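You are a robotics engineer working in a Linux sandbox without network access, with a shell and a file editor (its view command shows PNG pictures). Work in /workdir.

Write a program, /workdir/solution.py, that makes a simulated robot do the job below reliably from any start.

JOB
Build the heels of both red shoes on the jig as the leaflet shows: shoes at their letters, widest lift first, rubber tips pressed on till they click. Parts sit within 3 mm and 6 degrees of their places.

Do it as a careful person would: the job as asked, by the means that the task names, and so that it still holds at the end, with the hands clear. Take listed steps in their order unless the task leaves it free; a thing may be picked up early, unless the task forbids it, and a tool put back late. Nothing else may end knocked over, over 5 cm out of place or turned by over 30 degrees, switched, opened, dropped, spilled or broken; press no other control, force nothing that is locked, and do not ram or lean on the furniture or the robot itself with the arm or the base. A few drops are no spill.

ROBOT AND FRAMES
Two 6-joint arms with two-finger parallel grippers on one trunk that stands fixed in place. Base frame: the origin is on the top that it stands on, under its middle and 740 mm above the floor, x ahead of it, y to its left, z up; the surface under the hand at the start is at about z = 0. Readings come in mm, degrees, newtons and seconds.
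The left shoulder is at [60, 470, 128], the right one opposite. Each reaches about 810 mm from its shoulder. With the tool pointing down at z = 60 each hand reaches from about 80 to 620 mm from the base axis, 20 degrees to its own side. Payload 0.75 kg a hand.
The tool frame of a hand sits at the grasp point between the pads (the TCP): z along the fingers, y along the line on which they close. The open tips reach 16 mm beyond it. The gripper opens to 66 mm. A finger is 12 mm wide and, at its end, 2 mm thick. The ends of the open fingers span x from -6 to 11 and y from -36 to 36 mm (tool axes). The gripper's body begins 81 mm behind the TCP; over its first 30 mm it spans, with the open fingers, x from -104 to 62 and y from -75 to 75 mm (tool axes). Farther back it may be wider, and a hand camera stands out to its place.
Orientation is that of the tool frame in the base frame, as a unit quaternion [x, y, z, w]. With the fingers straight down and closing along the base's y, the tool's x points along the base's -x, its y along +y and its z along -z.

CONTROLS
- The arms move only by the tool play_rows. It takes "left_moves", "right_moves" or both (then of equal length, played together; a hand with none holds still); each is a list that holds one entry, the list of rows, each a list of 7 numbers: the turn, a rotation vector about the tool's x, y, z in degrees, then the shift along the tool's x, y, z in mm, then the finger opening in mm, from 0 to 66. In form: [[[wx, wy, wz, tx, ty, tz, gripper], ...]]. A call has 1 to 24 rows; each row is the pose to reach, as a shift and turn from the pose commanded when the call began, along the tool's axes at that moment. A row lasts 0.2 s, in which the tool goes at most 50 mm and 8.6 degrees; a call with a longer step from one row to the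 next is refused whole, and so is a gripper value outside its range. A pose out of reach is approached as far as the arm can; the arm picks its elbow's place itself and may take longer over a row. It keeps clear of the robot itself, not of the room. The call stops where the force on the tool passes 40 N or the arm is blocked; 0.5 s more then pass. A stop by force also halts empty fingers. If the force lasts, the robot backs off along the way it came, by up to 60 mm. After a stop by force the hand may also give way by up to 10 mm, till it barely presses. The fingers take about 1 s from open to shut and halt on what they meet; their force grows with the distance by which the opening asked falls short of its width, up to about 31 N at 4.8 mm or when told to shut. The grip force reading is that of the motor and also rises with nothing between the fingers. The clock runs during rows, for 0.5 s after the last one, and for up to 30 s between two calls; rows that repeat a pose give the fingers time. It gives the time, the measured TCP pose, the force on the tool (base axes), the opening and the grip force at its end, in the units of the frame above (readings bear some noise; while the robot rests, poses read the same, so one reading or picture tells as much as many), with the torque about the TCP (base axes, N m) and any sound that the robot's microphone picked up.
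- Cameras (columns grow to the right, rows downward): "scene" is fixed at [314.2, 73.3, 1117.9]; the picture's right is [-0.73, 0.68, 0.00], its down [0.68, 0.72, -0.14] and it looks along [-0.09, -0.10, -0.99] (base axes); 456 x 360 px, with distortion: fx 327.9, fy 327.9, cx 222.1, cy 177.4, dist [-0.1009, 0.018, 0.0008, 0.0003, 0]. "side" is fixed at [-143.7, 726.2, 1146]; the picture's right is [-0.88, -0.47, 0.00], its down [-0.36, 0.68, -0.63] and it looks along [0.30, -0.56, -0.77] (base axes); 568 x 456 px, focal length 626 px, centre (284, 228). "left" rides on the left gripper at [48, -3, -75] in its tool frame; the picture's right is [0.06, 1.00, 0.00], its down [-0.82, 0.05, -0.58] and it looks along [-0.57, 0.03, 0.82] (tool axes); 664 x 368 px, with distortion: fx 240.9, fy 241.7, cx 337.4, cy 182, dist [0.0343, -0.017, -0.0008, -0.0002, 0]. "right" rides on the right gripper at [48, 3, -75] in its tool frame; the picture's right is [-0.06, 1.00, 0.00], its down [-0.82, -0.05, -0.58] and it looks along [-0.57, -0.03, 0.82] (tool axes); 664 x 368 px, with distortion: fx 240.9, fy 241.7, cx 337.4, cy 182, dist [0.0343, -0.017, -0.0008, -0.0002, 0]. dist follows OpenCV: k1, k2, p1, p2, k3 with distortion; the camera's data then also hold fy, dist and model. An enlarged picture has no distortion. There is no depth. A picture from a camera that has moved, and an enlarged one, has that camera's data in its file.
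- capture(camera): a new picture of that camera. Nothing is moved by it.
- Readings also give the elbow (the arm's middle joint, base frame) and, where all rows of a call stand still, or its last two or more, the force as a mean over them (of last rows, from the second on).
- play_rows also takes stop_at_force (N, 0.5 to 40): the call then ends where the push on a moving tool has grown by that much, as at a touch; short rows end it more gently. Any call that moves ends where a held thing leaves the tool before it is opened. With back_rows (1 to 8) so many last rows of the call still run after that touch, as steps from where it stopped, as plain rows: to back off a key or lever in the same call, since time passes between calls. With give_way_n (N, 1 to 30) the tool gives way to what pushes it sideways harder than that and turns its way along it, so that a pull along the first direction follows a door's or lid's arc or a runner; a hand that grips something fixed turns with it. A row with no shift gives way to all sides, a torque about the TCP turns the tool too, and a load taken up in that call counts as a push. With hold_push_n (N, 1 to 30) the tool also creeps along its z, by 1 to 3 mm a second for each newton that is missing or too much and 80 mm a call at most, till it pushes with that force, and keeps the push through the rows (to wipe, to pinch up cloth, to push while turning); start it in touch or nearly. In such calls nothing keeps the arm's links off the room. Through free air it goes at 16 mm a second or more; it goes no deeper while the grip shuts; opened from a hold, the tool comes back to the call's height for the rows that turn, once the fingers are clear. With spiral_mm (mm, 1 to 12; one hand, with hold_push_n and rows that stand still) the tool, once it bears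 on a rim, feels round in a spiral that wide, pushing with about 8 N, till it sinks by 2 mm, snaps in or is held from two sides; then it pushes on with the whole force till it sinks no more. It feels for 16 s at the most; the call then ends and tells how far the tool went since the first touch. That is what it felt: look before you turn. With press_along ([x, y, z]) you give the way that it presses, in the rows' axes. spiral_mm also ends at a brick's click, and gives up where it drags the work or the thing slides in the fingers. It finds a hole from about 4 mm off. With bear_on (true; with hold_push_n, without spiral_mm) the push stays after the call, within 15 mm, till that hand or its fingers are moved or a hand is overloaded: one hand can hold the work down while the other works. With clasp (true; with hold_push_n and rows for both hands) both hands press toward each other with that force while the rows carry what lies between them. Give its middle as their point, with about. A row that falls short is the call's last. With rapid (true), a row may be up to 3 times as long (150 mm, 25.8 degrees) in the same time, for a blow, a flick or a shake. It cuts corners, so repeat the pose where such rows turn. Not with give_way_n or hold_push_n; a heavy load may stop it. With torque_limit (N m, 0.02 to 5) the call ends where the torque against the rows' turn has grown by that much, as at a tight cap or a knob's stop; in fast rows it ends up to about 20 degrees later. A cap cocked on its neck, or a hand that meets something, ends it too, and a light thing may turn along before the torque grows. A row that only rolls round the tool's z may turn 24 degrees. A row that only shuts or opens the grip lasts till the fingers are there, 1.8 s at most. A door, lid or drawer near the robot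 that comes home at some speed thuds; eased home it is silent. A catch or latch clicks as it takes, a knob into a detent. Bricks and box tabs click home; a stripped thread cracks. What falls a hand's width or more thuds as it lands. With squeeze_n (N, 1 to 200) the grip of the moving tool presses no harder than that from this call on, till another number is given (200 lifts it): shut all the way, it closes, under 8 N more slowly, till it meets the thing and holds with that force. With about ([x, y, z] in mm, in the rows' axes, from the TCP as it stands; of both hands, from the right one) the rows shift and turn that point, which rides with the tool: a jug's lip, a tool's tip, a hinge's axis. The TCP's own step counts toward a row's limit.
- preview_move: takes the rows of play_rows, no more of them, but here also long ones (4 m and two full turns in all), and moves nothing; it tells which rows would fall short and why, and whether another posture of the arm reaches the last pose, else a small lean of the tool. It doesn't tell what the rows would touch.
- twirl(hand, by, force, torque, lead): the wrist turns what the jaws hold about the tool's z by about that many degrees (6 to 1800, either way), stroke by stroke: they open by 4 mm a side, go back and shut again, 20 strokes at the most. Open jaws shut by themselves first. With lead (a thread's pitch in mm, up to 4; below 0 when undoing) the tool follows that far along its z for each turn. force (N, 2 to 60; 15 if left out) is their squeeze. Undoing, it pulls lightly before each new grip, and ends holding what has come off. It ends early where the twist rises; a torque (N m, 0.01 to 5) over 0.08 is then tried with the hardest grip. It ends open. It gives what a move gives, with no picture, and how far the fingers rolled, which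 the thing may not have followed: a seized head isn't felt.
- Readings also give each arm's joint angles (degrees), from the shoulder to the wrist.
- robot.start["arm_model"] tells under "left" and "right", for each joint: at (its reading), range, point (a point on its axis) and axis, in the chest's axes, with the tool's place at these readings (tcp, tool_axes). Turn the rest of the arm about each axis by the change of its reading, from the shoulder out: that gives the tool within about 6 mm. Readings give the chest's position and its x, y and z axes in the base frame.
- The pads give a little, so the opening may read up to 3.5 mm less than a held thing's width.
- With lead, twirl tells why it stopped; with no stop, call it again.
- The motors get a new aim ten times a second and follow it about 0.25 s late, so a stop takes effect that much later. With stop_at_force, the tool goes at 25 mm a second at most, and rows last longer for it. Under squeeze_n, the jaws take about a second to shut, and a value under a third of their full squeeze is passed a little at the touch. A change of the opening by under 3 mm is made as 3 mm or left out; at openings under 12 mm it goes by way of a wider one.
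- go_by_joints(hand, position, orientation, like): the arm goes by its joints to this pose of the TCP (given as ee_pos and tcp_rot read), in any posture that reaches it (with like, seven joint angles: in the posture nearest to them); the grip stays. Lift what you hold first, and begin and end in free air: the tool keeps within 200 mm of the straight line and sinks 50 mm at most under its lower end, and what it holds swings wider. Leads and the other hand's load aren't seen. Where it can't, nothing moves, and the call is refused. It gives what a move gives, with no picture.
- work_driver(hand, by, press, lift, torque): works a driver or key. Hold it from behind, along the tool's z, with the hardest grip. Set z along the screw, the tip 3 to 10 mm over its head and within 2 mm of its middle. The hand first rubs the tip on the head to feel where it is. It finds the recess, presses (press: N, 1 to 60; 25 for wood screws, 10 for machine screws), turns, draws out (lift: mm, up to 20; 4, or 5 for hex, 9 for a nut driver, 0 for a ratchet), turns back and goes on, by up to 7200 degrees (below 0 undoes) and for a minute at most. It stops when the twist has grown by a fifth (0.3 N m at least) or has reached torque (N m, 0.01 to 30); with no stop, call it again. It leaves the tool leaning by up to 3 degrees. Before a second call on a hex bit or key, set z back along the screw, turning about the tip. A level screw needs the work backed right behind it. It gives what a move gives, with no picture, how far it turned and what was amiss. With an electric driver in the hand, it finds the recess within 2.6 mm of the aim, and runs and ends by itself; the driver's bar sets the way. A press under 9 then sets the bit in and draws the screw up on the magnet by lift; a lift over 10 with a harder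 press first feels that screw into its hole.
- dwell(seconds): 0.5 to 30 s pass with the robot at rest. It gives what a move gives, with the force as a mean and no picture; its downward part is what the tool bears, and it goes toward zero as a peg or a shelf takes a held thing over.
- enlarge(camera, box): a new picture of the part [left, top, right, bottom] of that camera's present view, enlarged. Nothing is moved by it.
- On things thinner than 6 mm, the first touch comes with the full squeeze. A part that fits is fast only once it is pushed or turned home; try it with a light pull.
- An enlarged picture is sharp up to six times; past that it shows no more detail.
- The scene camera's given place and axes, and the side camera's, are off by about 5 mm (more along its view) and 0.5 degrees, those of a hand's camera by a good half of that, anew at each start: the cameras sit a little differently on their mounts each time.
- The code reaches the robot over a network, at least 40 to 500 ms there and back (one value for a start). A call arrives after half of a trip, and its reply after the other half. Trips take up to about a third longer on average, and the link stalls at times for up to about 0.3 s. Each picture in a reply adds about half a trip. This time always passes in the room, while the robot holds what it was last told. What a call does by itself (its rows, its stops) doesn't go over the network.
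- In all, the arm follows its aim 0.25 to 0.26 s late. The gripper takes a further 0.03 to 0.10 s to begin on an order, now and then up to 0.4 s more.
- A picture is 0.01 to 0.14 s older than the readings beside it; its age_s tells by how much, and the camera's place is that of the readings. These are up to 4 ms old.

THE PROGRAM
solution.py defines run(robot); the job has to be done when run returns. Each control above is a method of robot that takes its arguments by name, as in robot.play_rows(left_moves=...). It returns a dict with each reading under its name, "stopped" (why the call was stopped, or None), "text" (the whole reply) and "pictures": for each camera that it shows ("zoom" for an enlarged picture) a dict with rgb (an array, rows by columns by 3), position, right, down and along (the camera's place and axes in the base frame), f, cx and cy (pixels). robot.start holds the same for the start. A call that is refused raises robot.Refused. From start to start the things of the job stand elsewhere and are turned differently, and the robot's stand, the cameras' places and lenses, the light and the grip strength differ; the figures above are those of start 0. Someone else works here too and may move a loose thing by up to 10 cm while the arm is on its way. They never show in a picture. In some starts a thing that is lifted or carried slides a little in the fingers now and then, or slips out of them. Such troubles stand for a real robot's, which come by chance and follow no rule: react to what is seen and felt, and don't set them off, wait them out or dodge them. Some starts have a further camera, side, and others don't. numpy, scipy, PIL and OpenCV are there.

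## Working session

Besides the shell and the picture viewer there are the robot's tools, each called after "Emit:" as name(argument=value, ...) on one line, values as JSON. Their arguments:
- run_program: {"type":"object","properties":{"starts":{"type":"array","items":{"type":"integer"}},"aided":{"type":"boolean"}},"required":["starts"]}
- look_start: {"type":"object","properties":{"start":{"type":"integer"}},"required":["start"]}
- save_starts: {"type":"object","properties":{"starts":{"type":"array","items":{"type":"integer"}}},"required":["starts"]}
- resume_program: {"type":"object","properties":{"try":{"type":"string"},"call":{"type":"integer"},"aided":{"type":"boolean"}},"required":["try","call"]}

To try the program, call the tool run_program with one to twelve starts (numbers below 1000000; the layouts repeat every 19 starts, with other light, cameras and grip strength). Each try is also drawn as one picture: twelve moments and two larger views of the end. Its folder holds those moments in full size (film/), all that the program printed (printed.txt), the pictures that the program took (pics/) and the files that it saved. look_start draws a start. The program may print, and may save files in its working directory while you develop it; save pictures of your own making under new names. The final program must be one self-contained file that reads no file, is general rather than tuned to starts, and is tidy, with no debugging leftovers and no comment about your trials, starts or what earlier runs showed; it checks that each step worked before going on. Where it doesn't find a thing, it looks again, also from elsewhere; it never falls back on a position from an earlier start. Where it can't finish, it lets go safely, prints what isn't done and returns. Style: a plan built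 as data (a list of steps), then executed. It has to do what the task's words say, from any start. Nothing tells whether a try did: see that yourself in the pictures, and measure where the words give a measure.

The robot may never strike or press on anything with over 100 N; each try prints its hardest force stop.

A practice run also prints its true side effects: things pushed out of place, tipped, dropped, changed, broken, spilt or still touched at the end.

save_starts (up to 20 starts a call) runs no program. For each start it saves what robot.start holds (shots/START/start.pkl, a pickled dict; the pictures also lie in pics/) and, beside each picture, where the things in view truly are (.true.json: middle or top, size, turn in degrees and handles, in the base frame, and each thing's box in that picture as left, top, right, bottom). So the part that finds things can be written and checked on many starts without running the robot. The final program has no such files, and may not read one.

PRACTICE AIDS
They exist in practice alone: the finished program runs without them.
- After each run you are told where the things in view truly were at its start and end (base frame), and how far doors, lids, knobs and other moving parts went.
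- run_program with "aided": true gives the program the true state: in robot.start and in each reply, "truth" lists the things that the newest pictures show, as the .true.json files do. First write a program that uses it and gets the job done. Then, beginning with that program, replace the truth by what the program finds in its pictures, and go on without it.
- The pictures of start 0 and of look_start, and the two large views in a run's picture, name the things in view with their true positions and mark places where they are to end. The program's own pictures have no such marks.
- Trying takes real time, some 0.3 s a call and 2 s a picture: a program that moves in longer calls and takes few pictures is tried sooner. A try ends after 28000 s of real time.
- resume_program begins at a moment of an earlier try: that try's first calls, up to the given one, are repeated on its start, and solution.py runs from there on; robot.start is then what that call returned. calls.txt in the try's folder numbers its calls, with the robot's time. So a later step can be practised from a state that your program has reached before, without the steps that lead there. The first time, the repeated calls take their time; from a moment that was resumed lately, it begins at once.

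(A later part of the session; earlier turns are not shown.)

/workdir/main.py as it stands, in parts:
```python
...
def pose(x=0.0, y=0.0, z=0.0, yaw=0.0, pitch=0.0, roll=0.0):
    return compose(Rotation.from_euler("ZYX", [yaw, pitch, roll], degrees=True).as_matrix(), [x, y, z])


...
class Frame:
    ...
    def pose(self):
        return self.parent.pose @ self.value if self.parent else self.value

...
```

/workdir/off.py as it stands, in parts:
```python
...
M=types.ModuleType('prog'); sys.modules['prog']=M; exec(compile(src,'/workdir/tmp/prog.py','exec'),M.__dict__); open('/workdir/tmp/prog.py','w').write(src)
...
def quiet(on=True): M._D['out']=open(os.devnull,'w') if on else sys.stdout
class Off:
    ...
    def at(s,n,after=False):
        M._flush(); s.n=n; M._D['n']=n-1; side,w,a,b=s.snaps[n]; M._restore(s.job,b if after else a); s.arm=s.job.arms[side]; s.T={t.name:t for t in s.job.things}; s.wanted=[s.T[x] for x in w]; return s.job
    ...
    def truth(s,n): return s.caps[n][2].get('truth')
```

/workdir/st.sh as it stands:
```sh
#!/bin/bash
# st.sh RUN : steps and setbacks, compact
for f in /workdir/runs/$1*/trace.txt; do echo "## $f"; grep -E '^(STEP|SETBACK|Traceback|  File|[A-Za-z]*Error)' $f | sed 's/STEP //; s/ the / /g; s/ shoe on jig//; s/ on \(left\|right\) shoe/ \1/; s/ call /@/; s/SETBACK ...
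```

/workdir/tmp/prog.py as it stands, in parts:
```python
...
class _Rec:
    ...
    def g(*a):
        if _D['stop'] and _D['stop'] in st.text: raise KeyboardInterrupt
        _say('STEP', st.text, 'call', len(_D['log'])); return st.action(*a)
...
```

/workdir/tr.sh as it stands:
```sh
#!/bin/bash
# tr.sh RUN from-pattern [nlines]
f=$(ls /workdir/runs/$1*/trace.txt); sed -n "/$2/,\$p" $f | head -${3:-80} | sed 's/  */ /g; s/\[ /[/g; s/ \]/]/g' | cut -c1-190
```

Emit:
run_program(starts=[11,14,2,17,5,6], aided=true)

```text
start 11: the program ran to its end; ended at 913 s after 438 calls; force stops 2, the hardest at 44 N; side effects: none; picture: runs/019_start11/film.png
truly, at the start (base frame, mm): heeling jig middle [330.0, 75.0, 59.0], turned -90.0 degrees; left red shoe middle [329.0, 279.0, 73.0], turned -5.0 degrees; brown heel lift middle [336.0, 378.0, 20.0], turned -5.0 degrees; cream heel lift middle [252.0, 386.0, 20.0], turned -5.0 degrees; orange heel lift middle [421.0, 370.0, 20.0], turned -5.0 degrees; grey heel lift middle [344.0, 460.0, 20.0], turned -5.0 degrees; right red shoe middle [340.0, -105.0, 73.0], turned 6.0 degrees; brown heel lift middle [441.0, -277.0, 20.0], turned 6.0 degrees; cream heel lift middle [356.0, -286.0, 20.0], turned 6.0 degrees; orange heel lift middle [264.0, -212.0, 20.0], turned 6.0 degrees; grey heel lift middle [348.0, -204.0, 20.0], turned 6.0 degrees; rubber heel tip middle [428.0, 452.0, 20.0], turned -5.0 degrees; rubber heel tip middle [272.0, -294.0, 20.0], turned 6.0 degrees; right heel parts board middle [349.0, -192.0, 51.0], turned -84.0 degrees; leaflet middle [624.0, 59.0, 133.0], turned -96.0 degrees; left heel parts board middle [337.0, 366.0, 51.0], turned -95.0 degrees
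truly, at the end (base frame, mm): heeling jig middle [330.0, 75.0, 59.0], turned -90.0 degrees; left red shoe middle [330.0, 128.0, 89.0], turned 0.0 degrees; brown heel lift middle [245.0, 127.0, 115.0], turned 1.0 degrees; cream heel lift middle [245.0, 127.0, 122.0], turned 0.0 degrees; orange heel lift middle [245.0, 127.0, 129.0], turned 0.0 degrees; grey heel lift middle [245.0, 127.0, 136.0], turned 0.0 degrees; right red shoe middle [330.0, 24.0, 89.0], turned 1.0 degrees; brown heel lift middle [244.0, 23.0, 115.0], turned 1.0 degrees; cream heel lift middle [244.0, 23.0, 122.0], turned 1.0 degrees; orange heel lift middle [244.0, 23.0, 129.0], turned 1.0 degrees; grey heel lift middle [245.0, 23.0, 136.0], turned 1.0 degrees; rubber heel tip middle [429.0, 452.0, 20.0], turned -5.0 degrees; rubber heel tip middle [250.0, -44.0, 9.0], turned 10.0 degrees; left heel parts board middle [338.0, 365.0, 51.0], turned -95.0 degrees; right heel parts board middle [349.0, -192.0, 51.0], turned -84.0 degrees; duster middle [264.0, 605.0, 19.0], its own corners [[333.0, 650.0, 1.0], [312.0, 576.0, 18.0], [174.0, 554.0, 1.0], [177.0, 636.0, 11.0]], 24% lying open
Stopped: the right rubber tip was not found
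Not done: press the right tip home; put the rubber tip on the left shoe; press the left tip home

start 14: the program ran to its end; ended at 651 s after 337 calls; force stops 0; side effects: none; picture: runs/019_start14/film.png
truly, at the start (base frame, mm): heeling jig middle [330.0, 75.0, 59.0], turned -90.0 degrees; left red shoe middle [344.0, 260.0, 73.0], turned 1.0 degrees; brown heel lift middle [340.0, 359.0, 20.0], turned 1.0 degrees; cream heel lift middle [255.0, 357.0, 20.0], turned 1.0 degrees; orange heel lift middle [425.0, 361.0, 20.0], turned 1.0 degrees; grey heel lift middle [338.0, 441.0, 20.0], turned 1.0 degrees; right red shoe middle [343.0, -92.0, 73.0], turned 0.0 degrees; brown heel lift middle [425.0, -274.0, 20.0], turned 0.0 degrees; cream heel lift middle [340.0, -274.0, 20.0], turned 0.0 degrees; orange heel lift middle [256.0, -191.0, 20.0], turned 0.0 degrees; grey heel lift middle [341.0, -192.0, 20.0], turned 0.0 degrees; rubber heel tip middle [424.0, 443.0, 20.0], turned 1.0 degrees; rubber heel tip middle [255.0, -273.0, 20.0], turned 0.0 degrees; right heel parts board middle [342.0, -180.0, 51.0], turned -90.0 degrees; left heel parts board middle [342.0, 347.0, 51.0], turned -89.0 degrees; leaflet middle [610.0, 168.0, 133.0], turned -97.0 degrees
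truly, at the end (base frame, mm): heeling jig middle [330.0, 75.0, 59.0], turned -90.0 degrees; left red shoe middle [330.0, 128.0, 89.0], turned 0.0 degrees; brown heel lift middle [245.0, 127.0, 115.0], turned -1.0 degrees; cream heel lift middle [245.0, 127.0, 122.0], turned -1.0 degrees; orange heel lift middle [245.0, 127.0, 129.0], turned -1.0 degrees; grey heel lift middle [245.0, 128.0, 136.0], turned -1.0 degrees; right red shoe middle [330.0, 23.0, 89.0], turned 0.0 degrees; brown heel lift middle [245.0, 24.0, 115.0], turned 0.0 degrees; cream heel lift middle [245.0, 24.0, 122.0], turned 0.0 degrees; orange heel lift middle [245.0, 23.0, 129.0], turned 0.0 degrees; grey heel lift middle [245.0, 23.0, 136.0], turned 0.0 degrees; rubber heel tip middle [245.0, 127.0, 144.0], turned -1.0 degrees; rubber heel tip middle [245.0, 23.0, 144.0], turned 0.0 degrees; left heel parts board middle [342.0, 347.0, 51.0], turned -89.0 degrees; right heel parts board middle [342.0, -179.0, 51.0], turned -90.0 degrees; duster middle [264.0, 605.0, 19.0], its own corners [[333.0, 650.0, 1.0], [312.0, 576.0, 18.0], [174.0, 554.0, 1.0], [177.0, 636.0, 11.0]], 24% lying open
Both heels are built.

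start 2: the program ran to its end; ended at 728 s after 382 calls; force stops 0; side effects: none; picture: runs/019_start2/film.png
truly, at the start (base frame, mm): heeling jig middle [330.0, 75.0, 59.0], turned -90.0 degrees; left red shoe middle [314.0, 243.0, 67.0], turned -1.0 degrees; brown heel lift middle [338.0, 357.0, 20.0], turned 0.0 degrees; cream heel lift middle [253.0, 357.0, 20.0], turned 0.0 degrees; orange heel lift middle [423.0, 357.0, 20.0], turned 0.0 degrees; grey heel lift middle [338.0, 439.0, 20.0], turned 0.0 degrees; right red shoe middle [303.0, -77.0, 33.0], turned -147.0 degrees; brown heel lift middle [449.0, -287.0, 20.0], turned -2.0 degrees; cream heel lift middle [364.0, -285.0, 20.0], turned -2.0 degrees; orange heel lift middle [281.0, -200.0, 20.0], turned -2.0 degrees; grey heel lift middle [366.0, -203.0, 20.0], turned -2.0 degrees; rubber heel tip middle [423.0, 439.0, 20.0], turned 0.0 degrees; rubber heel tip middle [279.0, -282.0, 20.0], turned -2.0 degrees; right heel parts board middle [368.0, -191.0, 51.0], turned -92.0 degrees; left heel parts board middle [340.0, 345.0, 51.0], turned -90.0 degrees; leaflet middle [636.0, 131.0, 133.0], turned -93.0 degrees
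truly, at the end (base frame, mm): heeling jig middle [330.0, 75.0, 59.0], turned -90.0 degrees; left red shoe middle [330.0, 128.0, 89.0], turned 0.0 degrees; brown heel lift middle [245.0, 127.0, 115.0], turned 0.0 degrees; cream heel lift middle [245.0, 127.0, 122.0], turned 0.0 degrees; orange heel lift middle [423.0, 357.0, 20.0], turned 0.0 degrees; grey heel lift middle [338.0, 439.0, 20.0], turned 0.0 degrees; right red shoe middle [330.0, 22.0, 89.0], turned 0.0 degrees; brown heel lift middle [244.0, 23.0, 115.0], turned -1.0 degrees; cream heel lift middle [244.0, 23.0, 122.0], turned -1.0 degrees; orange heel lift middle [283.0, -199.0, 20.0], turned -2.0 degrees; grey heel lift middle [368.0, -202.0, 20.0], turned -2.0 degrees; rubber heel tip middle [424.0, 439.0, 20.0], turned 0.0 degrees; rubber heel tip middle [280.0, -281.0, 20.0], turned -2.0 degrees; left heel parts board middle [340.0, 345.0, 51.0], turned -90.0 degrees; right heel parts board middle [370.0, -190.0, 51.0], turned -92.0 degrees; duster middle [264.0, 605.0, 19.0], its own corners [[333.0, 650.0, 1.0], [312.0, 576.0, 18.0], [174.0, 554.0, 1.0], [177.0, 636.0, 11.0]], 24% lying open
Stopped: the right hand does not come to its place
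Not done: put the orange lift on the right shoe; put the orange lift on the left shoe; put the grey lift on the right shoe; put the grey lift on the left shoe; put the rubber tip on the right shoe; press the right tip home; put the rubber tip on the left shoe; press the left tip home

start 17: the program ran to its end; ended at 699 s after 357 calls; force stops 0; side effects: none; picture: runs/019_start17/film.png
truly, at the start (base frame, mm): heeling jig middle [330.0, -25.0, 59.0], turned -90.0 degrees; left red shoe middle [346.0, 168.0, 73.0], turned 3.0 degrees; brown heel lift middle [339.0, 267.0, 20.0], turned 3.0 degrees; cream heel lift middle [254.0, 262.0, 20.0], turned 3.0 degrees; orange heel lift middle [424.0, 271.0, 20.0], turned 3.0 degrees; grey heel lift middle [335.0, 348.0, 20.0], turned 3.0 degrees; right red shoe middle [257.0, -166.0, 29.0], turned -158.0 degrees; brown heel lift middle [421.0, -403.0, 20.0], turned 1.0 degrees; cream heel lift middle [336.0, -404.0, 20.0], turned 1.0 degrees; orange heel lift middle [250.0, -323.0, 20.0], turned 1.0 degrees; grey heel lift middle [335.0, -322.0, 20.0], turned 1.0 degrees; rubber heel tip middle [420.0, 353.0, 20.0], turned 3.0 degrees; rubber heel tip middle [252.0, -405.0, 20.0], turned 1.0 degrees; right heel parts board middle [337.0, -310.0, 51.0], turned -89.0 degrees; duster middle [264.0, 505.0, 19.0], its own corners [[333.0, 550.0, 1.0], [312.0, 476.0, 18.0], [174.0, 454.0, 1.0], [177.0, 536.0, 11.0]], 24% lying open; cork filler middle [425.0, 699.0, 20.0], turned -90.0 degrees
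truly, at the end (base frame, mm): heeling jig middle [330.0, -25.0, 59.0], turned -90.0 degrees; left red shoe middle [330.0, 28.0, 89.0], turned 0.0 degrees; brown heel lift middle [245.0, 27.0, 115.0], turned 0.0 degrees; cream heel lift middle [245.0, 28.0, 122.0], turned 0.0 degrees; orange heel lift middle [245.0, 28.0, 129.0], turned 0.0 degrees; grey heel lift middle [245.0, 27.0, 136.0], turned 0.0 degrees; right red shoe middle [330.0, -78.0, 89.0], turned 0.0 degrees; brown heel lift middle [245.0, -78.0, 115.0], turned 0.0 degrees; cream heel lift middle [245.0, -78.0, 122.0], turned 0.0 degrees; orange heel lift middle [245.0, -77.0, 129.0], turned 0.0 degrees; grey heel lift middle [245.0, -77.0, 136.0], turned 0.0 degrees; rubber heel tip middle [245.0, 27.0, 144.0], turned 0.0 degrees; rubber heel tip middle [245.0, -77.0, 144.0], turned 1.0 degrees; right heel parts board middle [336.0, -310.0, 51.0], turned -89.0 degrees; left heel parts board middle [342.0, 255.0, 51.0], turned -87.0 degrees; duster middle [264.0, 505.0, 19.0], its own corners [[333.0, 550.0, 1.0], [312.0, 476.0, 18.0], [174.0, 454.0, 1.0], [177.0, 536.0, 11.0]], 24% lying open
Both heels are built.

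start 5: the program ran to its end; ended at 899 s after 396 calls; force stops 4, the hardest at 43 N; side effects: none; picture: runs/019_start5/film.png
truly, at the start (base frame, mm): heeling jig middle [330.0, 75.0, 59.0], turned -90.0 degrees; left red shoe middle [339.0, 266.0, 73.0], turned -1.0 degrees; brown heel lift middle [339.0, 366.0, 20.0], turned -1.0 degrees; cream heel lift middle [254.0, 368.0, 20.0], turned -1.0 degrees; orange heel lift middle [424.0, 364.0, 20.0], turned -1.0 degrees; grey heel lift middle [341.0, 448.0, 20.0], turned -1.0 degrees; right red shoe middle [305.0, -87.0, 36.0], turned 10.0 degrees; brown heel lift middle [460.0, -279.0, 20.0], turned 3.0 degrees; cream heel lift middle [376.0, -284.0, 20.0], turned 3.0 degrees; orange heel lift middle [286.0, -207.0, 20.0], turned 3.0 degrees; grey heel lift middle [371.0, -202.0, 20.0], turned 3.0 degrees; rubber heel tip middle [427.0, 446.0, 20.0], turned -1.0 degrees; rubber heel tip middle [291.0, -288.0, 20.0], turned 3.0 degrees; right heel parts board middle [372.0, -190.0, 51.0], turned -87.0 degrees; left heel parts board middle [341.0, 354.0, 51.0], turned -91.0 degrees; leaflet middle [639.0, -2.0, 133.0], turned -89.0 degrees
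truly, at the end (base frame, mm): heeling jig middle [330.0, 75.0, 59.0], turned -90.0 degrees; left red shoe middle [330.0, 128.0, 89.0], turned 0.0 degrees; brown heel lift middle [245.0, 128.0, 115.0], turned 0.0 degrees; cream heel lift middle [245.0, 127.0, 122.0], turned 0.0 degrees; orange heel lift middle [245.0, 128.0, 129.0], turned 0.0 degrees; grey heel lift middle [245.0, 128.0, 136.0], turned 0.0 degrees; right red shoe middle [331.0, 22.0, 89.0], turned 0.0 degrees; brown heel lift middle [245.0, 23.0, 115.0], turned 0.0 degrees; cream heel lift middle [245.0, 23.0, 122.0], turned 0.0 degrees; orange heel lift middle [245.0, 23.0, 129.0], turned 0.0 degrees; grey heel lift middle [245.0, 23.0, 136.0], turned 0.0 degrees; rubber heel tip middle [427.0, 446.0, 20.0], turned -1.0 degrees; rubber heel tip middle [119.0, -19.0, 4.0], turned -118.0 degrees; left heel parts board middle [341.0, 354.0, 51.0], turned -91.0 degrees; right heel parts board middle [372.0, -190.0, 51.0], turned -87.0 degrees; duster middle [264.0, 605.0, 19.0], its own corners [[333.0, 650.0, 1.0], [312.0, 576.0, 18.0], [174.0, 554.0, 1.0], [177.0, 636.0, 11.0]], 24% lying open
Stopped: the right rubber tip was not found
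Not done: press the right tip home; put the rubber tip on the left shoe; press the left tip home

start 6: the program ran to its end; ended at 654 s after 347 calls; force stops 0; side effects: none; picture: runs/019_start6/film.png
truly, at the start (base frame, mm): heeling jig middle [330.0, 75.0, 59.0], turned -90.0 degrees; left red shoe middle [346.0, 249.0, 73.0], turned -1.0 degrees; brown heel lift middle [346.0, 348.0, 20.0], turned -1.0 degrees; cream heel lift middle [261.0, 349.0, 20.0], turned -1.0 degrees; orange heel lift middle [431.0, 347.0, 20.0], turned -1.0 degrees; grey heel lift middle [347.0, 430.0, 20.0], turned -1.0 degrees; right red shoe middle [336.0, -117.0, 73.0], turned 3.0 degrees; brown heel lift middle [429.0, -294.0, 20.0], turned 3.0 degrees; cream heel lift middle [344.0, -298.0, 20.0], turned 3.0 degrees; orange heel lift middle [255.0, -221.0, 20.0], turned 3.0 degrees; grey heel lift middle [340.0, -216.0, 20.0], turned 3.0 degrees; rubber heel tip middle [432.0, 429.0, 20.0], turned -1.0 degrees; rubber heel tip middle [260.0, -303.0, 20.0], turned 3.0 degrees; right heel parts board middle [341.0, -204.0, 51.0], turned -87.0 degrees; left heel parts board middle [347.0, 336.0, 51.0], turned -91.0 degrees; leaflet middle [629.0, 25.0, 133.0], turned -93.0 degrees
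truly, at the end (base frame, mm): heeling jig middle [330.0, 75.0, 59.0], turned -90.0 degrees; left red shoe middle [330.0, 128.0, 89.0], turned 0.0 degrees; brown heel lift middle [245.0, 127.0, 115.0], turned 0.0 degrees; cream heel lift middle [245.0, 127.0, 122.0], turned 0.0 degrees; orange heel lift middle [245.0, 128.0, 129.0], turned 0.0 degrees; grey heel lift middle [245.0, 128.0, 136.0], turned 0.0 degrees; right red shoe middle [330.0, 22.0, 89.0], turned 0.0 degrees; brown heel lift middle [244.0, 23.0, 115.0], turned 0.0 degrees; cream heel lift middle [245.0, 23.0, 122.0], turned 0.0 degrees; orange heel lift middle [245.0, 23.0, 129.0], turned 0.0 degrees; grey heel lift middle [245.0, 23.0, 136.0], turned 0.0 degrees; rubber heel tip middle [245.0, 127.0, 144.0], turned 0.0 degrees; rubber heel tip middle [245.0, 23.0, 144.0], turned 0.0 degrees; left heel parts board middle [347.0, 336.0, 51.0], turned -91.0 degrees; right heel parts board middle [341.0, -204.0, 51.0], turned -87.0 degrees; duster middle [264.0, 605.0, 19.0], its own corners [[333.0, 650.0, 1.0], [312.0, 576.0, 18.0], [174.0, 554.0, 1.0], [177.0, 636.0, 11.0]], 24% lying open
Both heels are built.
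```

```bash
cd /workdir && ./st.sh 019; ./tr.sh 019_start11 'STEP put the rubber tip on the right' 110
```

```text
## /workdir/runs/019_start11/trace.txt
clear right hand@1;clear left hand@2;find things on left@3;find things on right@13;set right@23;set left@51;brown lift right@79;brown lift left@103;cream lift right@125;cream lift left@156;orange lift right@179;orange lift left@208;grey lift right@231;grey lift left@255;rubber tip right@277;!! right rubber tip does not sit on pins@305;rubber tip right@306;press right tip home@326;!! right arm was stopped in row 6 (right hand): force on tool passed its limit at 41 N (the readings are from ;press right tip home@333;!! right arm was stopped in row 5 (right hand): force on tool passed its limit at 44 N (the readings are from ;press right tip home@344;!! right rubber tip does not sit on pins@359;press right tip home@360;!! right rubber tip was not found@384;press right tip home@385;!! right rubber tip was not found@409;press right tip home@410;!! right rubber tip was not found@434;
## /workdir/runs/019_start14/trace.txt
clear right hand@1;clear left hand@2;find things on left@3;find things on right@13;set right@23;set left@50;brown lift right@76;brown lift left@101;cream lift right@124;cream lift left@147;orange lift right@173;orange lift left@198;grey lift right@219;grey lift left@239;rubber tip right@262;press right tip home@282;rubber tip left@294;press left tip home@325;clear right hand@335;clear left hand@336;
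## /workdir/runs/019_start17/trace.txt
clear right hand@0;clear left hand@1;find things on left@2;find things on right@12;set right@22;set left@83;brown lift right@110;brown lift left@133;cream lift right@157;cream lift left@181;orange lift right@202;orange lift left@224;grey lift right@248;grey lift left@271;rubber tip right@293;press right tip home@312;rubber tip left@324;press left tip home@343;clear right hand@355;clear left hand@356;
## /workdir/runs/019_start2/trace.txt
clear right hand@1;clear left hand@2;find things on left@3;find things on right@13;set right@23;!! right shoe does not sit on jig@77;set right@78;!! right shoe does not sit on jig@109;set right@110;set left@144;brown lift right@174;brown lift left@203;cream lift right@228;cream lift left@260;orange lift right@283;!! right hand does not come to its place@297;orange lift right@299;!! right hand does not come to its place@313;orange lift right@315;!! right hand does not come to its place@329;orange lift right@331;!! right hand does not come to its place@345;orange lift right@347;!! right hand does not come to its place@361;orange lift right@363;!! right hand does not come to its place@377;
## /workdir/runs/019_start5/trace.txt
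clear right hand@1;clear left hand@2;find things on left@3;find things on right@13;set right@23;set left@53;!! left shoe does not sit on jig@81;set left@82;brown lift right@110;brown lift left@133;cream lift right@154;cream lift left@177;orange lift right@198;orange lift left@222;grey lift right@246;grey lift left@268;rubber tip right@289;press right tip home@313;!! right arm was stopped in row 6 (right hand): force on tool passed its limit at 40 N (the readings are from ;press right tip home@324;!! right arm was stopped in row 6 (right hand): force on tool passed its limit at 40 N (the readings are from ;press right tip home@333;!! right arm was stopped in row 6 (right hand): force on tool passed its limit at 40 N (the readings are from ;press right tip home@342;!! right arm was stopped in row 5 (right hand): force on tool passed its limit at 43 N (the readings are from ;press right tip home@354;!! right rubber tip does not sit on pins@367;press right tip home@368;!! right rubber tip was not found@392;
## /workdir/runs/019_start6/trace.txt
clear right hand@1;clear left hand@2;find things on left@3;find things on right@13;set right@23;set left@52;brown lift right@78;brown lift left@106;cream lift right@131;cream lift left@155;orange lift right@177;orange lift left@202;grey lift right@230;grey lift left@251;rubber tip right@277;press right tip home@302;rubber tip left@312;press left tip home@331;clear right hand@345;clear left hand@346;
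STEP put the rubber tip on the right shoe call 277
 play right 14 t548 [262.9 -293.4 84.5] ypr[5.5 -20.2 0.4] trail [1.1 3.7 3.2] F [-0.4 0.1 1.2] w 65.9 
PIC 102 right call 279 tool [262.5 -293.6 84.8] ypr[5.6 -20.1 0.3] cpu 91
 + right rubber tip n81 sup0.90 sur2 col0.76 in room [275.3 -294.4 18.3] ypr[5.5 0.6 0.] sd [0.6 0.4 0.4 1.4 1. 0.7]
 play right 10 t552 [273.2 -294.5 51.3] ypr[5.1 -19.9 -0.4] trail [0.9 3.7 2.8] F [0.2 0.2 1.8] w 65.9 
PIC 103 right call 281 tool [273.2 -294.6 51.6] ypr[5.2 -20. -0.4] cpu 91
 + right rubber tip n82 sup0.91 sur1 col0.76 in room [275.5 -294.4 18.1] ypr[5.5 0.5 -0.1] sd [0.3 0.3 0.3 1.4 1. 0.6]
 play right 7 t554 [280.1 -294.2 36.] ypr[5.7 -20.1 -0.3] trail [1.4 3.2 3.2] F [0.2 0.4 2.3] w 65.9 
 == advance 0.2 miss [0.5 -0.6 0.4]
PIC 104 right call 283 tool [280. -294.1 36.5] ypr[5.8 -20. -0.4] cpu 92
 + right rubber tip n82 sup0.91 sur1 col0.76 in room [275.5 -294.4 18.] ypr[5.6 0.5 -0.] sd [0.3 0.2 0.3 1.4 1. 0.5]
 play right 1 t556 [280. -295.1 34.8] ypr[5.5 -19.8 -0.6] trail [1.3 2.3 2.] F [0.6 1. 1.7] w 38.0 
 play right 8 t559 [279.6 -296.2 71.9] ypr[5.5 -20. -0.3] trail [-3.8 -2.9 -4.6] F [-0.1 0.3 -3.9] w 38.0 
PIC 105 right call 286 tool [279.6 -296. 72.2] ypr[5.6 -19.9 -0.4] cpu 92
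 + right rubber tip n66 sup0.80 sur7 col0.64 in hand [-9.7 0.4 -14.4] ypr[0.9 20.3 2.2] sd [0.5 0.4 0.5 0.6 0.6 0.6]
 play right 27 t567 [251.7 22.4 175.5] ypr[1.7 -19.9 -4.] trail [-1.9 1.7 -0.1] F [-0.6 -4.5 -0.4] w 39.0 
PIC 106 right call 289 tool [251.5 22.6 175.9] ypr[1.7 -20. -4.] cpu 94
 - right rubber tip n70 sup0.37 sur17 col0.64
 + right rubber tip n68 sup0.82 sur2 col0.66 WIDE5 in hand [-11.4 0. -14.4] ypr[0.6 16.7 0.9] sd [0.5 0.4 0.5 0.6 0.6 0.6]
 + right shoe n73 sup0.96 sur2 col0.26 in jig [-83.2 -53.1 111.] ypr[0. -0.2 -0.3] sd [0.2 0.1 0.1 0.2 0.2 0.4]
 play right 11 t572 [255.4 23. 165.7] ypr[-0.2 -17.1 -0.7] trail [-0.5 2. -0.4] F [-1.4 -6.4 -1.] w 39.3 
PIC 107 right call 291 tool [254.9 23.2 165.9] ypr[-0.2 -17.1 -0.8] cpu 95
 + right rubber tip n68 sup0.85 sur0 col0.65 in hand [-11.4 -0. -14.4] ypr[0.5 16.6 0.8] sd [0.4 0.3 0.4 0.6 0.6 0.6]
 + right shoe n79 sup0.97 sur1 col0.27 in jig [-83.2 -53. 111.1] ypr[0.1 -0.2 -0.3] sd [0.1 0.1 0.1 0.2 0.2 0.3]
 play right 10 t576 [254.9 23.5 170.8] ypr[0.1 -16.9 -0.5] trail [0.1 2.5 4.3] F [0. 1.8 1.7] w 39.3 
PIC 108 right call 293 tool [254.2 23.5 171.] ypr[0.1 -16.9 -0.5] cpu 96
 + right rubber tip n68 sup0.79 sur0 col0.62 in hand [-11.4 -0. -14.4] ypr[0.5 16.5 0.8] sd [0.3 0.3 0.3 0.6 0.6 0.6]
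 + right shoe n81 sup1.00 sur1 col0.25 in jig [-83.2 -53. 111.1] ypr[0.1 -0.2 -0.3] sd [0.1 0.1 0.1 0.2 0.2 0.2]
 play right 10 t581 [253.3 23.2 165.9] ypr[0.3 -17. -0.8] trail [-1. 2.7 2.2] F [0.1 0.8 2.8] w 39.3 
PIC 109 right call 295 tool [252.9 23.4 166.1] ypr[0.3 -17. -0.7] cpu 99
 + right rubber tip n68 sup0.79 sur0 col0.64 in hand [-11.3 -0. -14.4] ypr[0.5 16.5 0.8] sd [0.3 0.3 0.3 0.6 0.6 0.6]
 + right shoe n84 sup0.92 sur0 col0.29 in jig [-83.2 -53. 111.2] ypr[0.1 -0.2 -0.3] sd [0.1 0.1 0.1 0.2 0.1 0.2]
 play right 10 t586 [254.1 22.1 167.3] ypr[-0. -16.8 -0.8] trail [-0.7 1.7 3.5] F [-0.9 0.4 1.3] w 39.3 
PIC 110 right call 297 tool [253.8 22.4 167.4] ypr[0.1 -16.8 -0.9] cpu 101
 + right rubber tip n68 sup0.81 sur0 col0.65 in hand [-11.4 -0.1 -14.3] ypr[0.5 16.6 0.7] sd [0.3 0.3 0.3 0.6 0.6 0.6]
 + right shoe n78 sup0.96 sur2 col0.29 in jig [-83.1 -53. 111.2] ypr[0.1 -0.2 -0.3] sd [0.1 0.1 0.1 0.2 0.1 0.2]
 play right 5 t590 [254.7 23.8 163.1] ypr[-0.2 -16.9 -0.4] trail [-0.4 2.8 7.3] F [-0.3 3.8 8.2] w 39.3 
 play right 3 t591 [254.7 24. 163.2] ypr[-0.3 -16.9 -0.1] trail [-0.3 3.1 9.3] F [0.4 1. 8.8] w 39.3 
 == advance 4.4 miss [0.4 1.1 4.4]
PIC 111 right call 300 tool [254.4 24.3 163.6] ypr[-0.3 -17. -0.2] cpu 103
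 + right rubber tip n68 sup0.75 sur2 col0.65 in hand [-11.3 -0.1 -14.3] ypr[0.4 17.1 0.7] sd [0.3 0.3 0.3 0.6 0.6 0.6]
 play right 1 t595 [254.7 24.1 158.2] ypr[-0.2 -16.8 -0.8] trail [-0.3 3.1 4.5] F [0.1 0.1 1.6] w 65.9 
 play right 7 t597 [255.6 24.2 180.1] ypr[-0.1 -16.9 -1.] trail [-0.5 0.1 -1.6] F [-3.9 -10.1 -3.9] w 65.9 
PIC 112 right call 303 tool [255.1 24.3 180.8] ypr[-0. -16.9 -1.] cpu 105
 - jig n20 sup0.55 sur1 col0.08
 + right shoe n102 sup0.92 sur4 col0.29 in jig [-83.1 -53. 111.3] ypr[0.1 -0.3 -0.3] sd [0.1 0.1 0.1 0.2 0.1 0.2]
 - right rubber tip n82 sup0.88 sur65 col0.67
 + right rubber tip n84 sup0.86 sur6 col0.66 WIDE5 in right shoe [1.4 -0.2 34.7] ypr[-0.6 0.7 12.9] sd [0.5 0.4 0.4 0.3 0.2 0.4]
 play right 7 t601 [253.6 -21. 183.7] ypr[0.5 -19.8 -1.5] trail [1.7 3.2 -8.8] F [3. 8.7 2.7] w 65.9 
PIC 113 right call 305 tool [253.4 -21.2 184.] ypr[0.6 -19.8 -1.6] cpu 107
 + right board n44 sup1.00 sur17 col0.37 in room [351.3 -192. -0.3] ypr[5.8 -0.1 -0.1] sd [0.1 0.1 0.2 1.3 1. 0.4]
 + right shoe n72 sup0.99 sur34 col0.15 in jig [-83.1 -52.9 111.4] ypr[0.1 -0.3 -0.3] sd [0.1 0.1 0. 0.2 0.1 0.2]
 + right rubber tip n70 sup0.81 sur7 col0.68 in right shoe [1.4 -0.5 34.6] ypr[-0.6 0.7 12.7] sd [0.3 0.3 0.2 0.2 0.2 0.3]
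SETBACK the right rubber tip does not sit on the pins call 305
 play right 1 t603 [253.2 -20.4 184.2] ypr[0.6 -19.9 -1.6] trail [1.6 2.8 -9.] F [2.6 8. 2.1] w 65.9 
STEP put the rubber tip on the right shoe call 306
 play right 12 t606 [234.1 7.3 213.4] ypr[-4.5 -19.1 12.7] trail [-2.2 1.5 3.] F [0. -0.5 2.] w 65.9 
PIC 114 right call 308 tool [233.8 7.4 213.7] ypr[-4.5 -19.1 12.7] cpu 108
 + right shoe n91 sup0.96 sur18 col0.31 in jig [-83.1 -52.8 111.4] ypr[0.1 -0.2 -0.3] sd [0.1 0.1 0. 0.2 0.1 0.2]
 + right rubber tip n82 sup0.80 sur1 col0.62 in right shoe [1.1 -0.9 34.9] ypr[-0.7 0.9 12.5] sd [0.4 0.3 0.4 0.4 0.2 0.5]
 play right 10 t611 [248.4 14.3 181.5] ypr[-4.7 -18.4 12.4] trail [-1.2 1.3 2.3] F [-1.3 -2.2 0.7] w 65.9 
PIC 115 right call 310 tool [248.2 14.2 181.7] ypr[-4.7 -18.4 12.3] cpu 110
 + right shoe n87 sup0.98 sur15 col0.33 in jig [-83.1 -52.8 111.4] ypr[0.1 -0.2 -0.3] sd [0.1 0.1 0. 0.1 0.1 0.2]
 + right rubber tip n82 sup0.93 sur4 col0.57 in right shoe [1.4 -0.8 34.4] ypr[-0.6 0.9 12.5] sd [0.3 0.2 0.2 0.2 0.2 0.3]
 play right 7 t614 [252.1 18.9 167.3] ypr[-4.5 -18.7 12.9] trail [-2.3 2. 3.8] F [-0.7 -0.7 1.7] w 65.9 
 play right 3 t615 [253.4 18.8 165.1] ypr[-4.3 -18.7 12.5] trail [-1.6 1.5 3.4] F [0.5 0.7 2.2] w 65.9 
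 == advance -0.8 miss [0.2 0.5 -0.7]
PIC 116 right call 313 tool [252.7 18.7 165.3] ypr[-4.3 -18.7 12.5] cpu 110
 - right board n32 sup0.56 sur14 col0.19
 + right rubber tip n82 sup0.88 sur2 col0.64 in right shoe [1.4 -0.9 34.3] ypr[-0.6 0.9 12.7] sd [0.2 0.2 0.2 0.2 0.1 0.2]
 play right 1 t618 [253.7 19.1 164.5] ypr[-4.2 -18.8 12.7] trail [-1.5 2. 2.7] F [-0.8 1.7 4.8] w 39.3 
 play right 8 t620 [254.7 19.7 196.] ypr[-4.2 -18.9 12.2] trail [-1. -0.6 -7.8] F [-2.1 -3.8 -2.3] w 39.3 
PIC 117 right call 316 tool [254.5 19.7 196.4] ypr[-4.2 -18.9 12.3] cpu 111
 + right rubber tip n71 sup0.85 sur2 col0.56 in hand [-10.4 -0.1 -16.1] ypr[0.4 20.1 1.4] sd [0.4 0.3 0.4 0.6 0.6 0.6]
 play right 11 t626 [251.3 24.4 184.2] ypr[1. -20.1 -1.4] trail [-1.8 1.8 3.3] F [0. 2.1 1.9] w 39.3 
PIC 118 right call 318 tool [250.9 24.6 184.5] ypr[0.9 -20.2 -1.4] cpu 113
 + right rubber tip n71 sup0.79 sur0 col0.59 in hand [-10.5 -0.2 -16.] ypr[0.4 20.1 1.3] sd [0.3 0.3 0.4 0.6 0.6 0.6]
 + right shoe n81 sup0.94 sur29 col0.22 in jig [-83.1 -52.8 111.3] ypr[0.2 -0.2 -0.3] sd [0.1 0.1 0. 0.1 0.1 0.2]
 play right 10 t630 [251.8 23.8 168.3] ypr[0. -20.5 -1.3] trail [-1.6 2.4 3.7] F [0.5 1.3 2.9] w 39.3 
PIC 119 right call 320 tool [251.6 23.9 168.9] ypr[0.1 -20.4 -1.3] cpu 115
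 + right rubber tip n70 sup0.79 sur0 col0.62 in hand [-10.4 -0.1 -15.8] ypr[0.5 20.2 1.3] sd [0.3 0.3 0.3 0.6 0.6 0.6]
 + right shoe n78 sup0.99 sur1 col0.25 in jig [-83.1 -52.8 111.3] ypr[0.2 -0.2 -0.3] sd [0.1 0.1 0. 0.1 0.1 0.2]
 play right 5 t633 [252.4 24.7 164.3] ypr[0.3 -20.6 -1.4] trail [-0.9 3.7 8.1] F [0.3 7.2 10.8] w 39.3 
 play right 3 t635 [252.6 24.3 164.2] ypr[0.4 -20.8 -0.9] trail [-0.7 3.3 10.] F [0.1 6.5 11.3] w 39.3 
 == advance 4.3 miss [0.9 0.9 4.3]
PIC 120 right call 323 tool [252.2 24.3 164.8] ypr[0.4 -20.9 -1.] cpu 117
 + right rubber tip n71 sup0.77 sur5 col0.62 in hand [-10.4 -0.1 -15.7] ypr[0.4 21.1 1.4] sd [0.3 0.3 0.3 0.6 0.6 0.6]
 play right 1 t638 [253.3 23.2 155.4] ypr[0.7 -20.3 -1.8] trail [-0.1 2.3 1.1] F [0.6 3.2 2.6] w 65.9 
 play right 7 t640 [254.6 23.2 177.1] ypr[1.1 -20.3 -2.3] trail [-0.9 0.2 -1.5] F [-2. -9.6 -3.1] w 65.9 
PIC 121 right call 326 tool [254.6 23.4 177.6] ypr[1.2 -20.3 -2.3] cpu 119
 - jig n16 sup0.56 sur1 col0.14
 + right shoe n98 sup0.96 sur5 col0.26 in jig [-83.1 -52.8 111.3] ypr[0.2 -0.2 -0.3] sd [0.1 0.1 0. 0.1 0.1 0.2]
 + right rubber tip n82 sup0.85 sur19 col0.66 in right shoe [1.7 0.6 34.] ypr[-0.7 0.8 -0.4] sd [0.4 0.3 0.3 0.3 0.2 0.3]
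STEP press the right tip home call 326
 play right 1 t643 [255.1 24.3 177.5] ypr[1.2 -20.5 -2.] trail [-0.2 1.4 -0.9] F [0.5 -0.9 0.] w 0.0 
 play right 13 t646 [251.6 24.2 176.5] ypr[0.9 -0.1 -0.1] trail [-1.5 2.4 4.] F [-0.4 1.5 1.8] w 0.0 
PIC 122 right call 329 tool [251.3 24.1 176.6] ypr[0.9 -0.1 -0.2] cpu 120
 play right 5 t649 [252.5 23.3 169.] ypr[0.5 -0. -0.7] trail [-0.5 2.3 5.2] F [1.9 3.7 7.7] w 0.0 
 == advance 1.3 miss [1. -0.2 1.3]
 play right 9 t651 [252.8 22.6 168.8] ypr[0.4 -0. -1.] trail [0.8 4.1 38.2] F [-3.8 -11.6 23.1] w 0.0 
SETBACK the right arm was stopped in row 6 (right hand): the force on the tool passed its limit at 41 N (the readings are from after the stop); the commanded pose is now the measured one cal
 play right 6 t653 [252.9 22.3 169.1] ypr[0.4 -0. -1.] trail [0. 0. 0.] F [-0.9 -2.3 0.2] w 0.0 stopped in row 6 (right hand): the force on the tool passed its limit at 41 N (the readings ar
 play right 1 t655 [252.7 23.1 169.3] ypr[0.4 -0. -0.7] trail [-0.2 0.8 0.1] F [1.9 3. 1.6] w 65.9 
STEP press the right tip home call 333
 play right 1 t656 [253.1 23.1 169.6] ypr[0.4 -0.2 -0.6] trail [0.2 0.8 0.4] F [2.7 6.8 3.9] w 0.0 
 play right 10 t659 [250. 21. 177.1] ypr[0.3 0.2 -0.1] trail [-2.8 -0.2 5.7] F [1. 2.5 3.6] w 0.0 
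PIC 123 right call 336 tool [249.9 20.7 177.4] ypr[0.3 0.2 -0.2] cpu 120
 play right 10 t662 [251.9 24. 176.9] ypr[0.2 -0. -0.2] trail [-1.9 1.3 6.6] F [0.2 1.8 2.8] w 0.0 
PIC 124 right call 338 tool [251.5 24. 177.3] ypr[0.3 -0.1 -0.2] cpu 121
 play right 5 t665 [252.6 24.9 168.9] ypr[0.5 -0.3 -0.3] trail [-1. 2.5 7.] F [3.1 8.6 9.9] w 0.0 
```

```bash
cd /workdir && cat > t33.py <<'E'
"tip: believed and true offset from the top lift at each look"
from off import *
quiet(); np.set_printoptions(precision=1,suppress=True,linewidth=200)
for d in sorted(sum((glob.glob(f'/workdir/runs/{r}*') for r in sys.argv[1:]),[])):
    O=Off(d[14:]); print(d[14:])
    for n,(side,w,a,b) in O.snaps.items():
        O.at(n,True); j=O.job; p=j.parts[side,M.TIP]; sh=j.shoes[side]
        if p.pose[2,3]<125 or p.pose[2,3]>160: continue
        T=O.truth(n) or []
        near=lambda nm,c:min([t for t in T if nm in t['name']],key=lambda t:np.linalg.norm(np.array(t['centre'])-c),default=None)
        t=near('tip',p.pose[:3,3]); g=near('grey',p.pose[:3,3])
        if t is None or g is None: continue
        rel=M.inv(sh.pose)@p.pose
        print(' ',n,side[0],'held' if O.arm.load else '    ','bel',rel[:3,3]-[0,0,28],M.Rotation.from_matrix(rel[:3,:3]).as_euler('ZYX',degrees=True),'true',np.array(t['centre'])-g['centre'],'F',O.caps[n][2].get(side+'_contact_force',''))
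E
python t33.py 019_start11 019_start5 019_start6 019_start14 | cut -c1-130; python - <<'E'
from off import *
O=Off('019_start11'); print([t for t in O.truth(112) if 'tip' in t['name'] or 'grey' in t['name']])
E
```

```text
019_start11
  106 r held bel [-2.3 -1.2 18.3] [ 0.5 -3.  -2.8] true [ 0. -3. 23.] F 
  107 r held bel [1.1 0.4 9.5] [-0.3 -0.4  0.2] true [ 3. -2. 15.] F 
  108 r held bel [ 0.1  0.7 14.6] [ 0.1 -0.2  0.5] true [ 2. -1. 20.] F 
  109 r held bel [-1.2  0.4  9.4] [ 0.2 -0.3  0.1] true [ 1. -1. 15.] F 
  110 r held bel [-0.4 -0.7 10.7] [-0.1 -0.1 -0. ] true [ 2. -3. 16.] F 
  111 r held bel [0.2 1.5 6.9] [-0.4  0.4  0.7] true [ 3. -1. 12.] F 
  112 r      bel [-0.  -0.   3.3] [0. 0. 0.] true [ 3. -2. 12.] F 
  113 r      bel [ 1.4 -0.2  6.6] [-0.6  0.7 12.9] true [ 3. -2. 12.] F 
  114 r      bel [ 1.1 -1.   7. ] [-0.7  1.  12.5] true [ 3. -2. 12.] F 
  115 r      bel [ 1.3 -0.9  6.5] [-0.6  0.9 12.5] true [ 3. -2. 12.] F 
  116 r      bel [ 1.4 -0.9  6.3] [-0.6  0.9 12.7] true [ 3. -2. 12.] F 
  119 r held bel [-0.   0.6 10.6] [-0.5 -0.   0.2] true [ 2. -1. 16.] F 
  120 r held bel [0.8 1.  6.4] [-0.1  0.4  0.7] true [ 3.  0. 12.] F 
  121 r      bel [-0.   0.   3.3] [0. 0. 0.] true [ 3. -1. 12.] F 
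  122 r      bel [1.7 0.6 6.1] [-0.7  0.8 -0.4] true [ 3. -1. 12.] F 
  123 r      bel [1.6 0.6 6.1] [-0.7  0.8 -0.4] true [  4. -16.   9.] F 
  124 r      bel [1.6 0.6 6.1] [-0.7  0.8 -0.4] true [  4. -16.   9.] F 
  125 r      bel [1.6 0.6 6.1] [-0.7  0.8 -0.4] true [   6.  -67. -127.] F 
  126 r      bel [1.6 0.6 6.1] [-0.7  0.8 -0.4] true [   6.  -67. -127.] F 
  127 r      bel [-0.   0.   3.3] [ 0.  0. -0.] true [   5.  -67. -127.] F 
  128 r      bel [-0.   0.   3.3] [-0.  0.  0.] true [   5.  -67. -127.] F 
  129 r      bel [-0.  -0.   3.3] [-0.  0. -0.] true [   5.  -67. -127.] F 
  130 r      bel [0.1 0.  3.3] [-0.  0. -0.] true [   5.  -67. -127.] F 
  131 r      bel [ 0.2 -0.1  3.2] [-0. -0. -0.] true [   5.  -67. -127.] F 
  132 r      bel [ 0.2 -0.1  3.2] [ 0. -0.  0.] true [   5.  -67. -127.] F 
  133 r      bel [ 0.2 -0.3  3.3] [ 0. -0.  0.] true [   5.  -67. -127.] F 
  134 r      bel [ 0.1 -0.4  3.4] [0.  0.  0.1] true [   5.  -67. -127.] F 
  135 r      bel [-0.1 -0.5  3.4] [0.  0.  0.1] true [   5.  -67. -127.] F 
  136 r      bel [-0.1 -0.4  3.4] [ 0. -0.  0.] true [   5.  -67. -127.] F 
  137 r      bel [-0.2 -0.4  3.4] [ 0. -0.  0.] true [   5.  -67. -127.] F 
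  138 r      bel [-0.2 -0.4  3.4] [ 0. -0.  0.] true [   5.  -67. -127.] F 
  139 r      bel [-0.2 -0.5  3.2] [ 0.  -0.1  0. ] true [   5.  -67. -127.] F 
  140 r      bel [-0.  -0.5  3.2] [ 0.  -0.1  0. ] true [   5.  -67. -127.] F 
  141 r      bel [-0.  -0.5  3.2] [ 0.  -0.1  0. ] true [   5.  -67. -127.] F 
  142 r      bel [-0.  -0.5  3.2] [ 0.  -0.1  0. ] true [   5.  -67. -127.] F 
  143 r      bel [ 0.  -0.5  3.1] [ 0.  -0.1  0. ] true [   5.  -67. -127.] F 
  144 r      bel [-0.  -0.6  3.2] [ 0.  -0.1  0.1] true [   5.  -67. -127.] F 
  145 r      bel [ 0.  -0.6  3.2] [ 0.  -0.1  0.1] true [   5.  -67. -127.] F 
  146 r      bel [-0.  -0.6  3.3] [ 0.  -0.1  0.1] true [   5.  -67. -127.] F 
  147 r      bel [-0.2 -0.7  3.3] [ 0.  -0.1  0.1] true [   5.  -67. -127.] F 
  148 r      bel [-0.2 -0.7  3.3] [ 0.  -0.1  0. ] true [   5.  -67. -127.] F 
  149 r      bel [-0.2 -0.7  3.3] [ 0.  -0.1  0. ] true [   5.  -67. -127.] F 
  150 r      bel [-0.3 -0.6  3.3] [ 0.  -0.1  0. ] true [   5.  -67. -127.] F 
  151 r      bel [-0.3 -0.6  3.3] [ 0.  -0.1  0. ] true [   5.  -67. -127.] F 
  152 r      bel [-0.3 -0.7  3.3] [ 0.  -0.1  0. ] true [   5.  -67. -127.] F 
  153 r      bel [-0.3 -0.6  3.2] [ 0.  -0.1  0. ] true [   5.  -67. -127.] F 
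  154 r      bel [-0.3 -0.6  3.2] [ 0.  -0.1  0. ] true [   5.  -67. -127.] F 
  155 r      bel [-0.3 -0.7  3.2] [ 0.  -0.1  0.1] true [   5.  -67. -127.] F 
  156 r      bel [-0.3 -0.7  3.3] [ 0.  -0.1  0.1] true [   5.  -67. -127.] F 
  157 r      bel [-0.3 -0.7  3.3] [ 0.  -0.   0.1] true [   5.  -67. -127.] F 
  158 r      bel [-0.3 -0.7  3.3] [ 0.  -0.   0.1] true [   5.  -67. -127.] F 
  159 r      bel [-0.4 -0.8  3.4] [ 0.  -0.   0.1] true [   5.  -67. -127.] F 
  160 r      bel [-0.4 -0.8  3.4] [ 0.  -0.   0.1] true [   5.  -67. -127.] F 
  161 r      bel [-0.5 -0.8  3.4] [ 0.  -0.   0.1] true [   5.  -67. -127.] F 
  162 r      bel [-0.5 -0.8  3.4] [ 0.  -0.   0.1] true [   5.  -67. -127.] F 
  163 r      bel [-0.7 -0.8  3.5] [-0.  -0.   0.1] true [   5.  -67. -127.] F 
  164 r      bel [-0.7 -0.8  3.5] [ 0.  -0.   0.1] true [   5.  -67. -127.] F 
019_start14
  103 r held bel [-0.6 -0.   8.3] [0.4 0.2 0.1] true [ 1.  1. 14.] F 
  104 r held bel [-1.5  1.3  3.6] [0.2 0.2 0.4] true [ 0.  0. 10.] F 
  105 r      bel [-0.   0.   3.3] [-0.  0.  0.] true [ 0. -1. 10.] F 
  106 r      bel [-1.7 -0.8  4. ] [-0.7  0.9 -0.4] true [ 0. -1. 10.] F 
  107 r      bel [-1.7 -0.8  4. ] [-0.7  1.  -0.4] true [ 0. -1. 10.] F 
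  108 r      bel [0. 0. 0.] [-0.  0. -0.] true [0. 0. 8.] F 
  117 l held bel [-1.8 -0.6 10. ] [0.4 1.2 0.2] true [-2. -2. 17.] F 
  118 l held bel [-0.5  1.2  9.8] [-0.2  0.7  0.3] true [ 0.  0. 16.] F 
  119 l held bel [-0.9 -0.2 10.1] [-0.   0.1  0. ] true [ 0. -1. 17.] F 
  120 l held bel [-0.2 -0.4  2.9] [-0.2  0.1 -0.3] true [0. 0. 9.] F 
  121 l      bel [0.  0.  3.3] [-0.  0. -0.] true [ 0. -1. 10.] F 
  122 l      bel [-0.3  0.1  3.4] [-0.4  1.   0.1] true [ 0. -1. 10.] F 
  123 l      bel [ 0.  0. -0.] [-0.  0. -0.] true [ 0. -1.  8.] F 
019_start5
  113 r held bel [-5.4 -0.  17.4] [ 0.3  0.  -1.6] true [-3. -1. 22.] F 
  114 r held bel [ 0.7  1.3 11.5] [0.4 0.2 0.2] true [ 4.  0. 16.] F 
  115 r held bel [-0.2  0.5  9.5] [-0.3 -0.1 -0.1] true [ 3.  0. 14.] F 
  116 r held bel [0.4 1.8 7.6] [0.1 0.3 0.6] true [ 4.  0. 12.] F 
  117 r      bel [0.  0.  3.3] [ 0.  0. -0.] true [ 4.  0. 12.] F 
  118 r      bel [1.3 0.5 6.8] [-0.8  0.6 -0.1] true [ 4.  0. 12.] F 
  119 r      bel [1.3 0.5 6.7] [-0.8  0.6 -0.1] true [ 4.  0. 12.] F 
  120 r      bel [1.3 0.5 6.6] [-0.8  0.5 -0.1] true [ 4.  0. 12.] F 
  121 r      bel [1.3 0.6 6.5] [-0.8  0.5 -0.1] true [ 4. 18.  9.] F 
  122 r      bel [1.2 0.6 6.5] [-0.8  0.5 -0.1] true [-126.  -43. -132.] F 
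  123 r      bel [1.2 0.6 6.5] [-0.8  0.5 -0.1] true [-126.  -43. -132.] F 
  124 r      bel [1.2 0.6 6.4] [-0.8  0.5 -0.1] true [-126.  -43. -132.] F 
  125 r      bel [1.2 0.6 6.4] [-0.8  0.5 -0.1] true [-126.  -43. -132.] F 
  126 r      bel [1.2 0.6 6.4] [-0.8  0.5 -0.1] true [-126.  -42. -132.] F 
  127 r      bel [-0.  -0.   3.3] [-0.  0. -0.] true [-126.  -42. -132.] F 
  128 r      bel [-0.  -0.   3.3] [-0.  0.  0.] true [-126.  -42. -132.] F 
  129 r      bel [ 0.  -0.   3.3] [0. 0. 0.] true [-126.  -42. -132.] F 
  130 r      bel [0.1 0.  3.2] [-0.  -0.  -0.1] true [-126.  -42. -132.] F 
  131 r      bel [ 0.1 -0.1  3.2] [ 0. -0. -0.] true [-126.  -42. -132.] F 
  132 r      bel [ 0.1 -0.2  3.2] [ 0.  -0.1 -0. ] true [-126.  -42. -132.] F 
  133 r      bel [ 0.  -0.1  3.1] [-0.  -0.1  0. ] true [-126.  -42. -132.] F 
  134 r      bel [-0.  -0.2  3. ] [-0.  -0.1  0. ] true [-126.  -42. -132.] F 
  135 r      bel [ 0.  -0.3  3. ] [-0.  -0.1  0. ] true [-126.  -42. -132.] F 
  136 r      bel [ 0.  -0.2  3. ] [-0.  -0.1 -0. ] true [-126.  -42. -132.] F 
  137 r      bel [-0.1 -0.2  3. ] [-0.  -0.1 -0. ] true [-126.  -42. -132.] F 
  138 r      bel [-0.1 -0.3  3. ] [ 0.  -0.1 -0. ] true [-126.  -42. -132.] F 
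  139 r      bel [-0.  -0.3  2.9] [ 0.  -0.1 -0. ] true [-126.  -42. -132.] F 
  140 r      bel [ 0.  -0.3  2.9] [ 0.  -0.1 -0. ] true [-126.  -42. -132.] F 
019_start6
  108 r held bel [ 0.3  0.1 16.8] [-0.1 -0.3 -1.2] true [ 1.  0. 24.] F 
  109 r held bel [ 0.   0.9 14. ] [-0.2 -0.2  0.4] true [ 1.  1. 21.] F 
  110 r held bel [2.  0.5 8.4] [-0.   0.3 -0.1] true [ 3.  0. 15.] F 
  111 r held bel [-0.6  1.   9.2] [0.1 0.1 0.2] true [ 1.  1. 16.] F 
  112 r held bel [-1.   1.   2.8] [-0.3  0.3 -0. ] true [ 0.  0. 10.] F 
  113 r      bel [-0.  -0.   3.3] [0. 0. 0.] true [ 0.  0. 10.] F 
  114 r      bel [-1.1 -0.4  2.9] [-0.2  0.6 -0.2] true [ 0.  0. 10.] F 
  115 r      bel [-0.  0.  0.] [ 0.  0. -0.] true [0. 0. 8.] F 
  121 l held bel [ 0.1  0.3 10.8] [0.3 0.6 0.6] true [ 0.  0. 18.] F 
  122 l held bel [ 0.1 -0.6  3.1] [0.5 0.5 0.5] true [ 1.  0. 10.] F 
  123 l      bel [0.  0.  3.3] [ 0.  0. -0.] true [ 0.  0. 10.] F 
  124 l      bel [-0.4  0.3  3.6] [-0.2 -0.6 -0.5] true [ 0.  0. 10.] F 
  125 l      bel [-0.4  0.3  3.6] [-0.2 -0.7 -0.5] true [ 0.  0. 10.] F 
  126 l      bel [-0.4  0.3  3.6] [-0.2 -0.7 -0.4] true [ 0.  0. 10.] F 
  127 l      bel [0. 0. 0.] [-0.  0.  0.] true [ 0. -1.  8.] F 
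[{'name': 'grey heel lift', 'centre': [245.0, 127.0, 136.0], 'size': [46.0, 44.0, 7.0], 'yaw': 0.0, 'tilt': 0, 'foot_top_z': [133.0, 140.0]}, {'name': 'grey heel lift', 'centre': [245.0, 24.0, 136.0], 'size': [46.0, 44.0, 7.0], 'yaw': 0.0, 'tilt': 0, 'foot_top_z': [133.0, 140.0]}, {'name': 'rubber heel tip', 'centre': [429.0, 452.0, 20.0], 'size': [43.0, 40.0, 8.0], 'yaw': -5.0, 'tilt': 0, 'foot_top_z': [16.0, 24.0]}, {'name': 'rubber heel tip', 'centre': [248.0, 22.0, 148.0], 'size': [43.0, 40.0, 8.0], 'yaw': 0.0, 'tilt': 13, 'foot_top_z': [140.0, 156.0]}]
```

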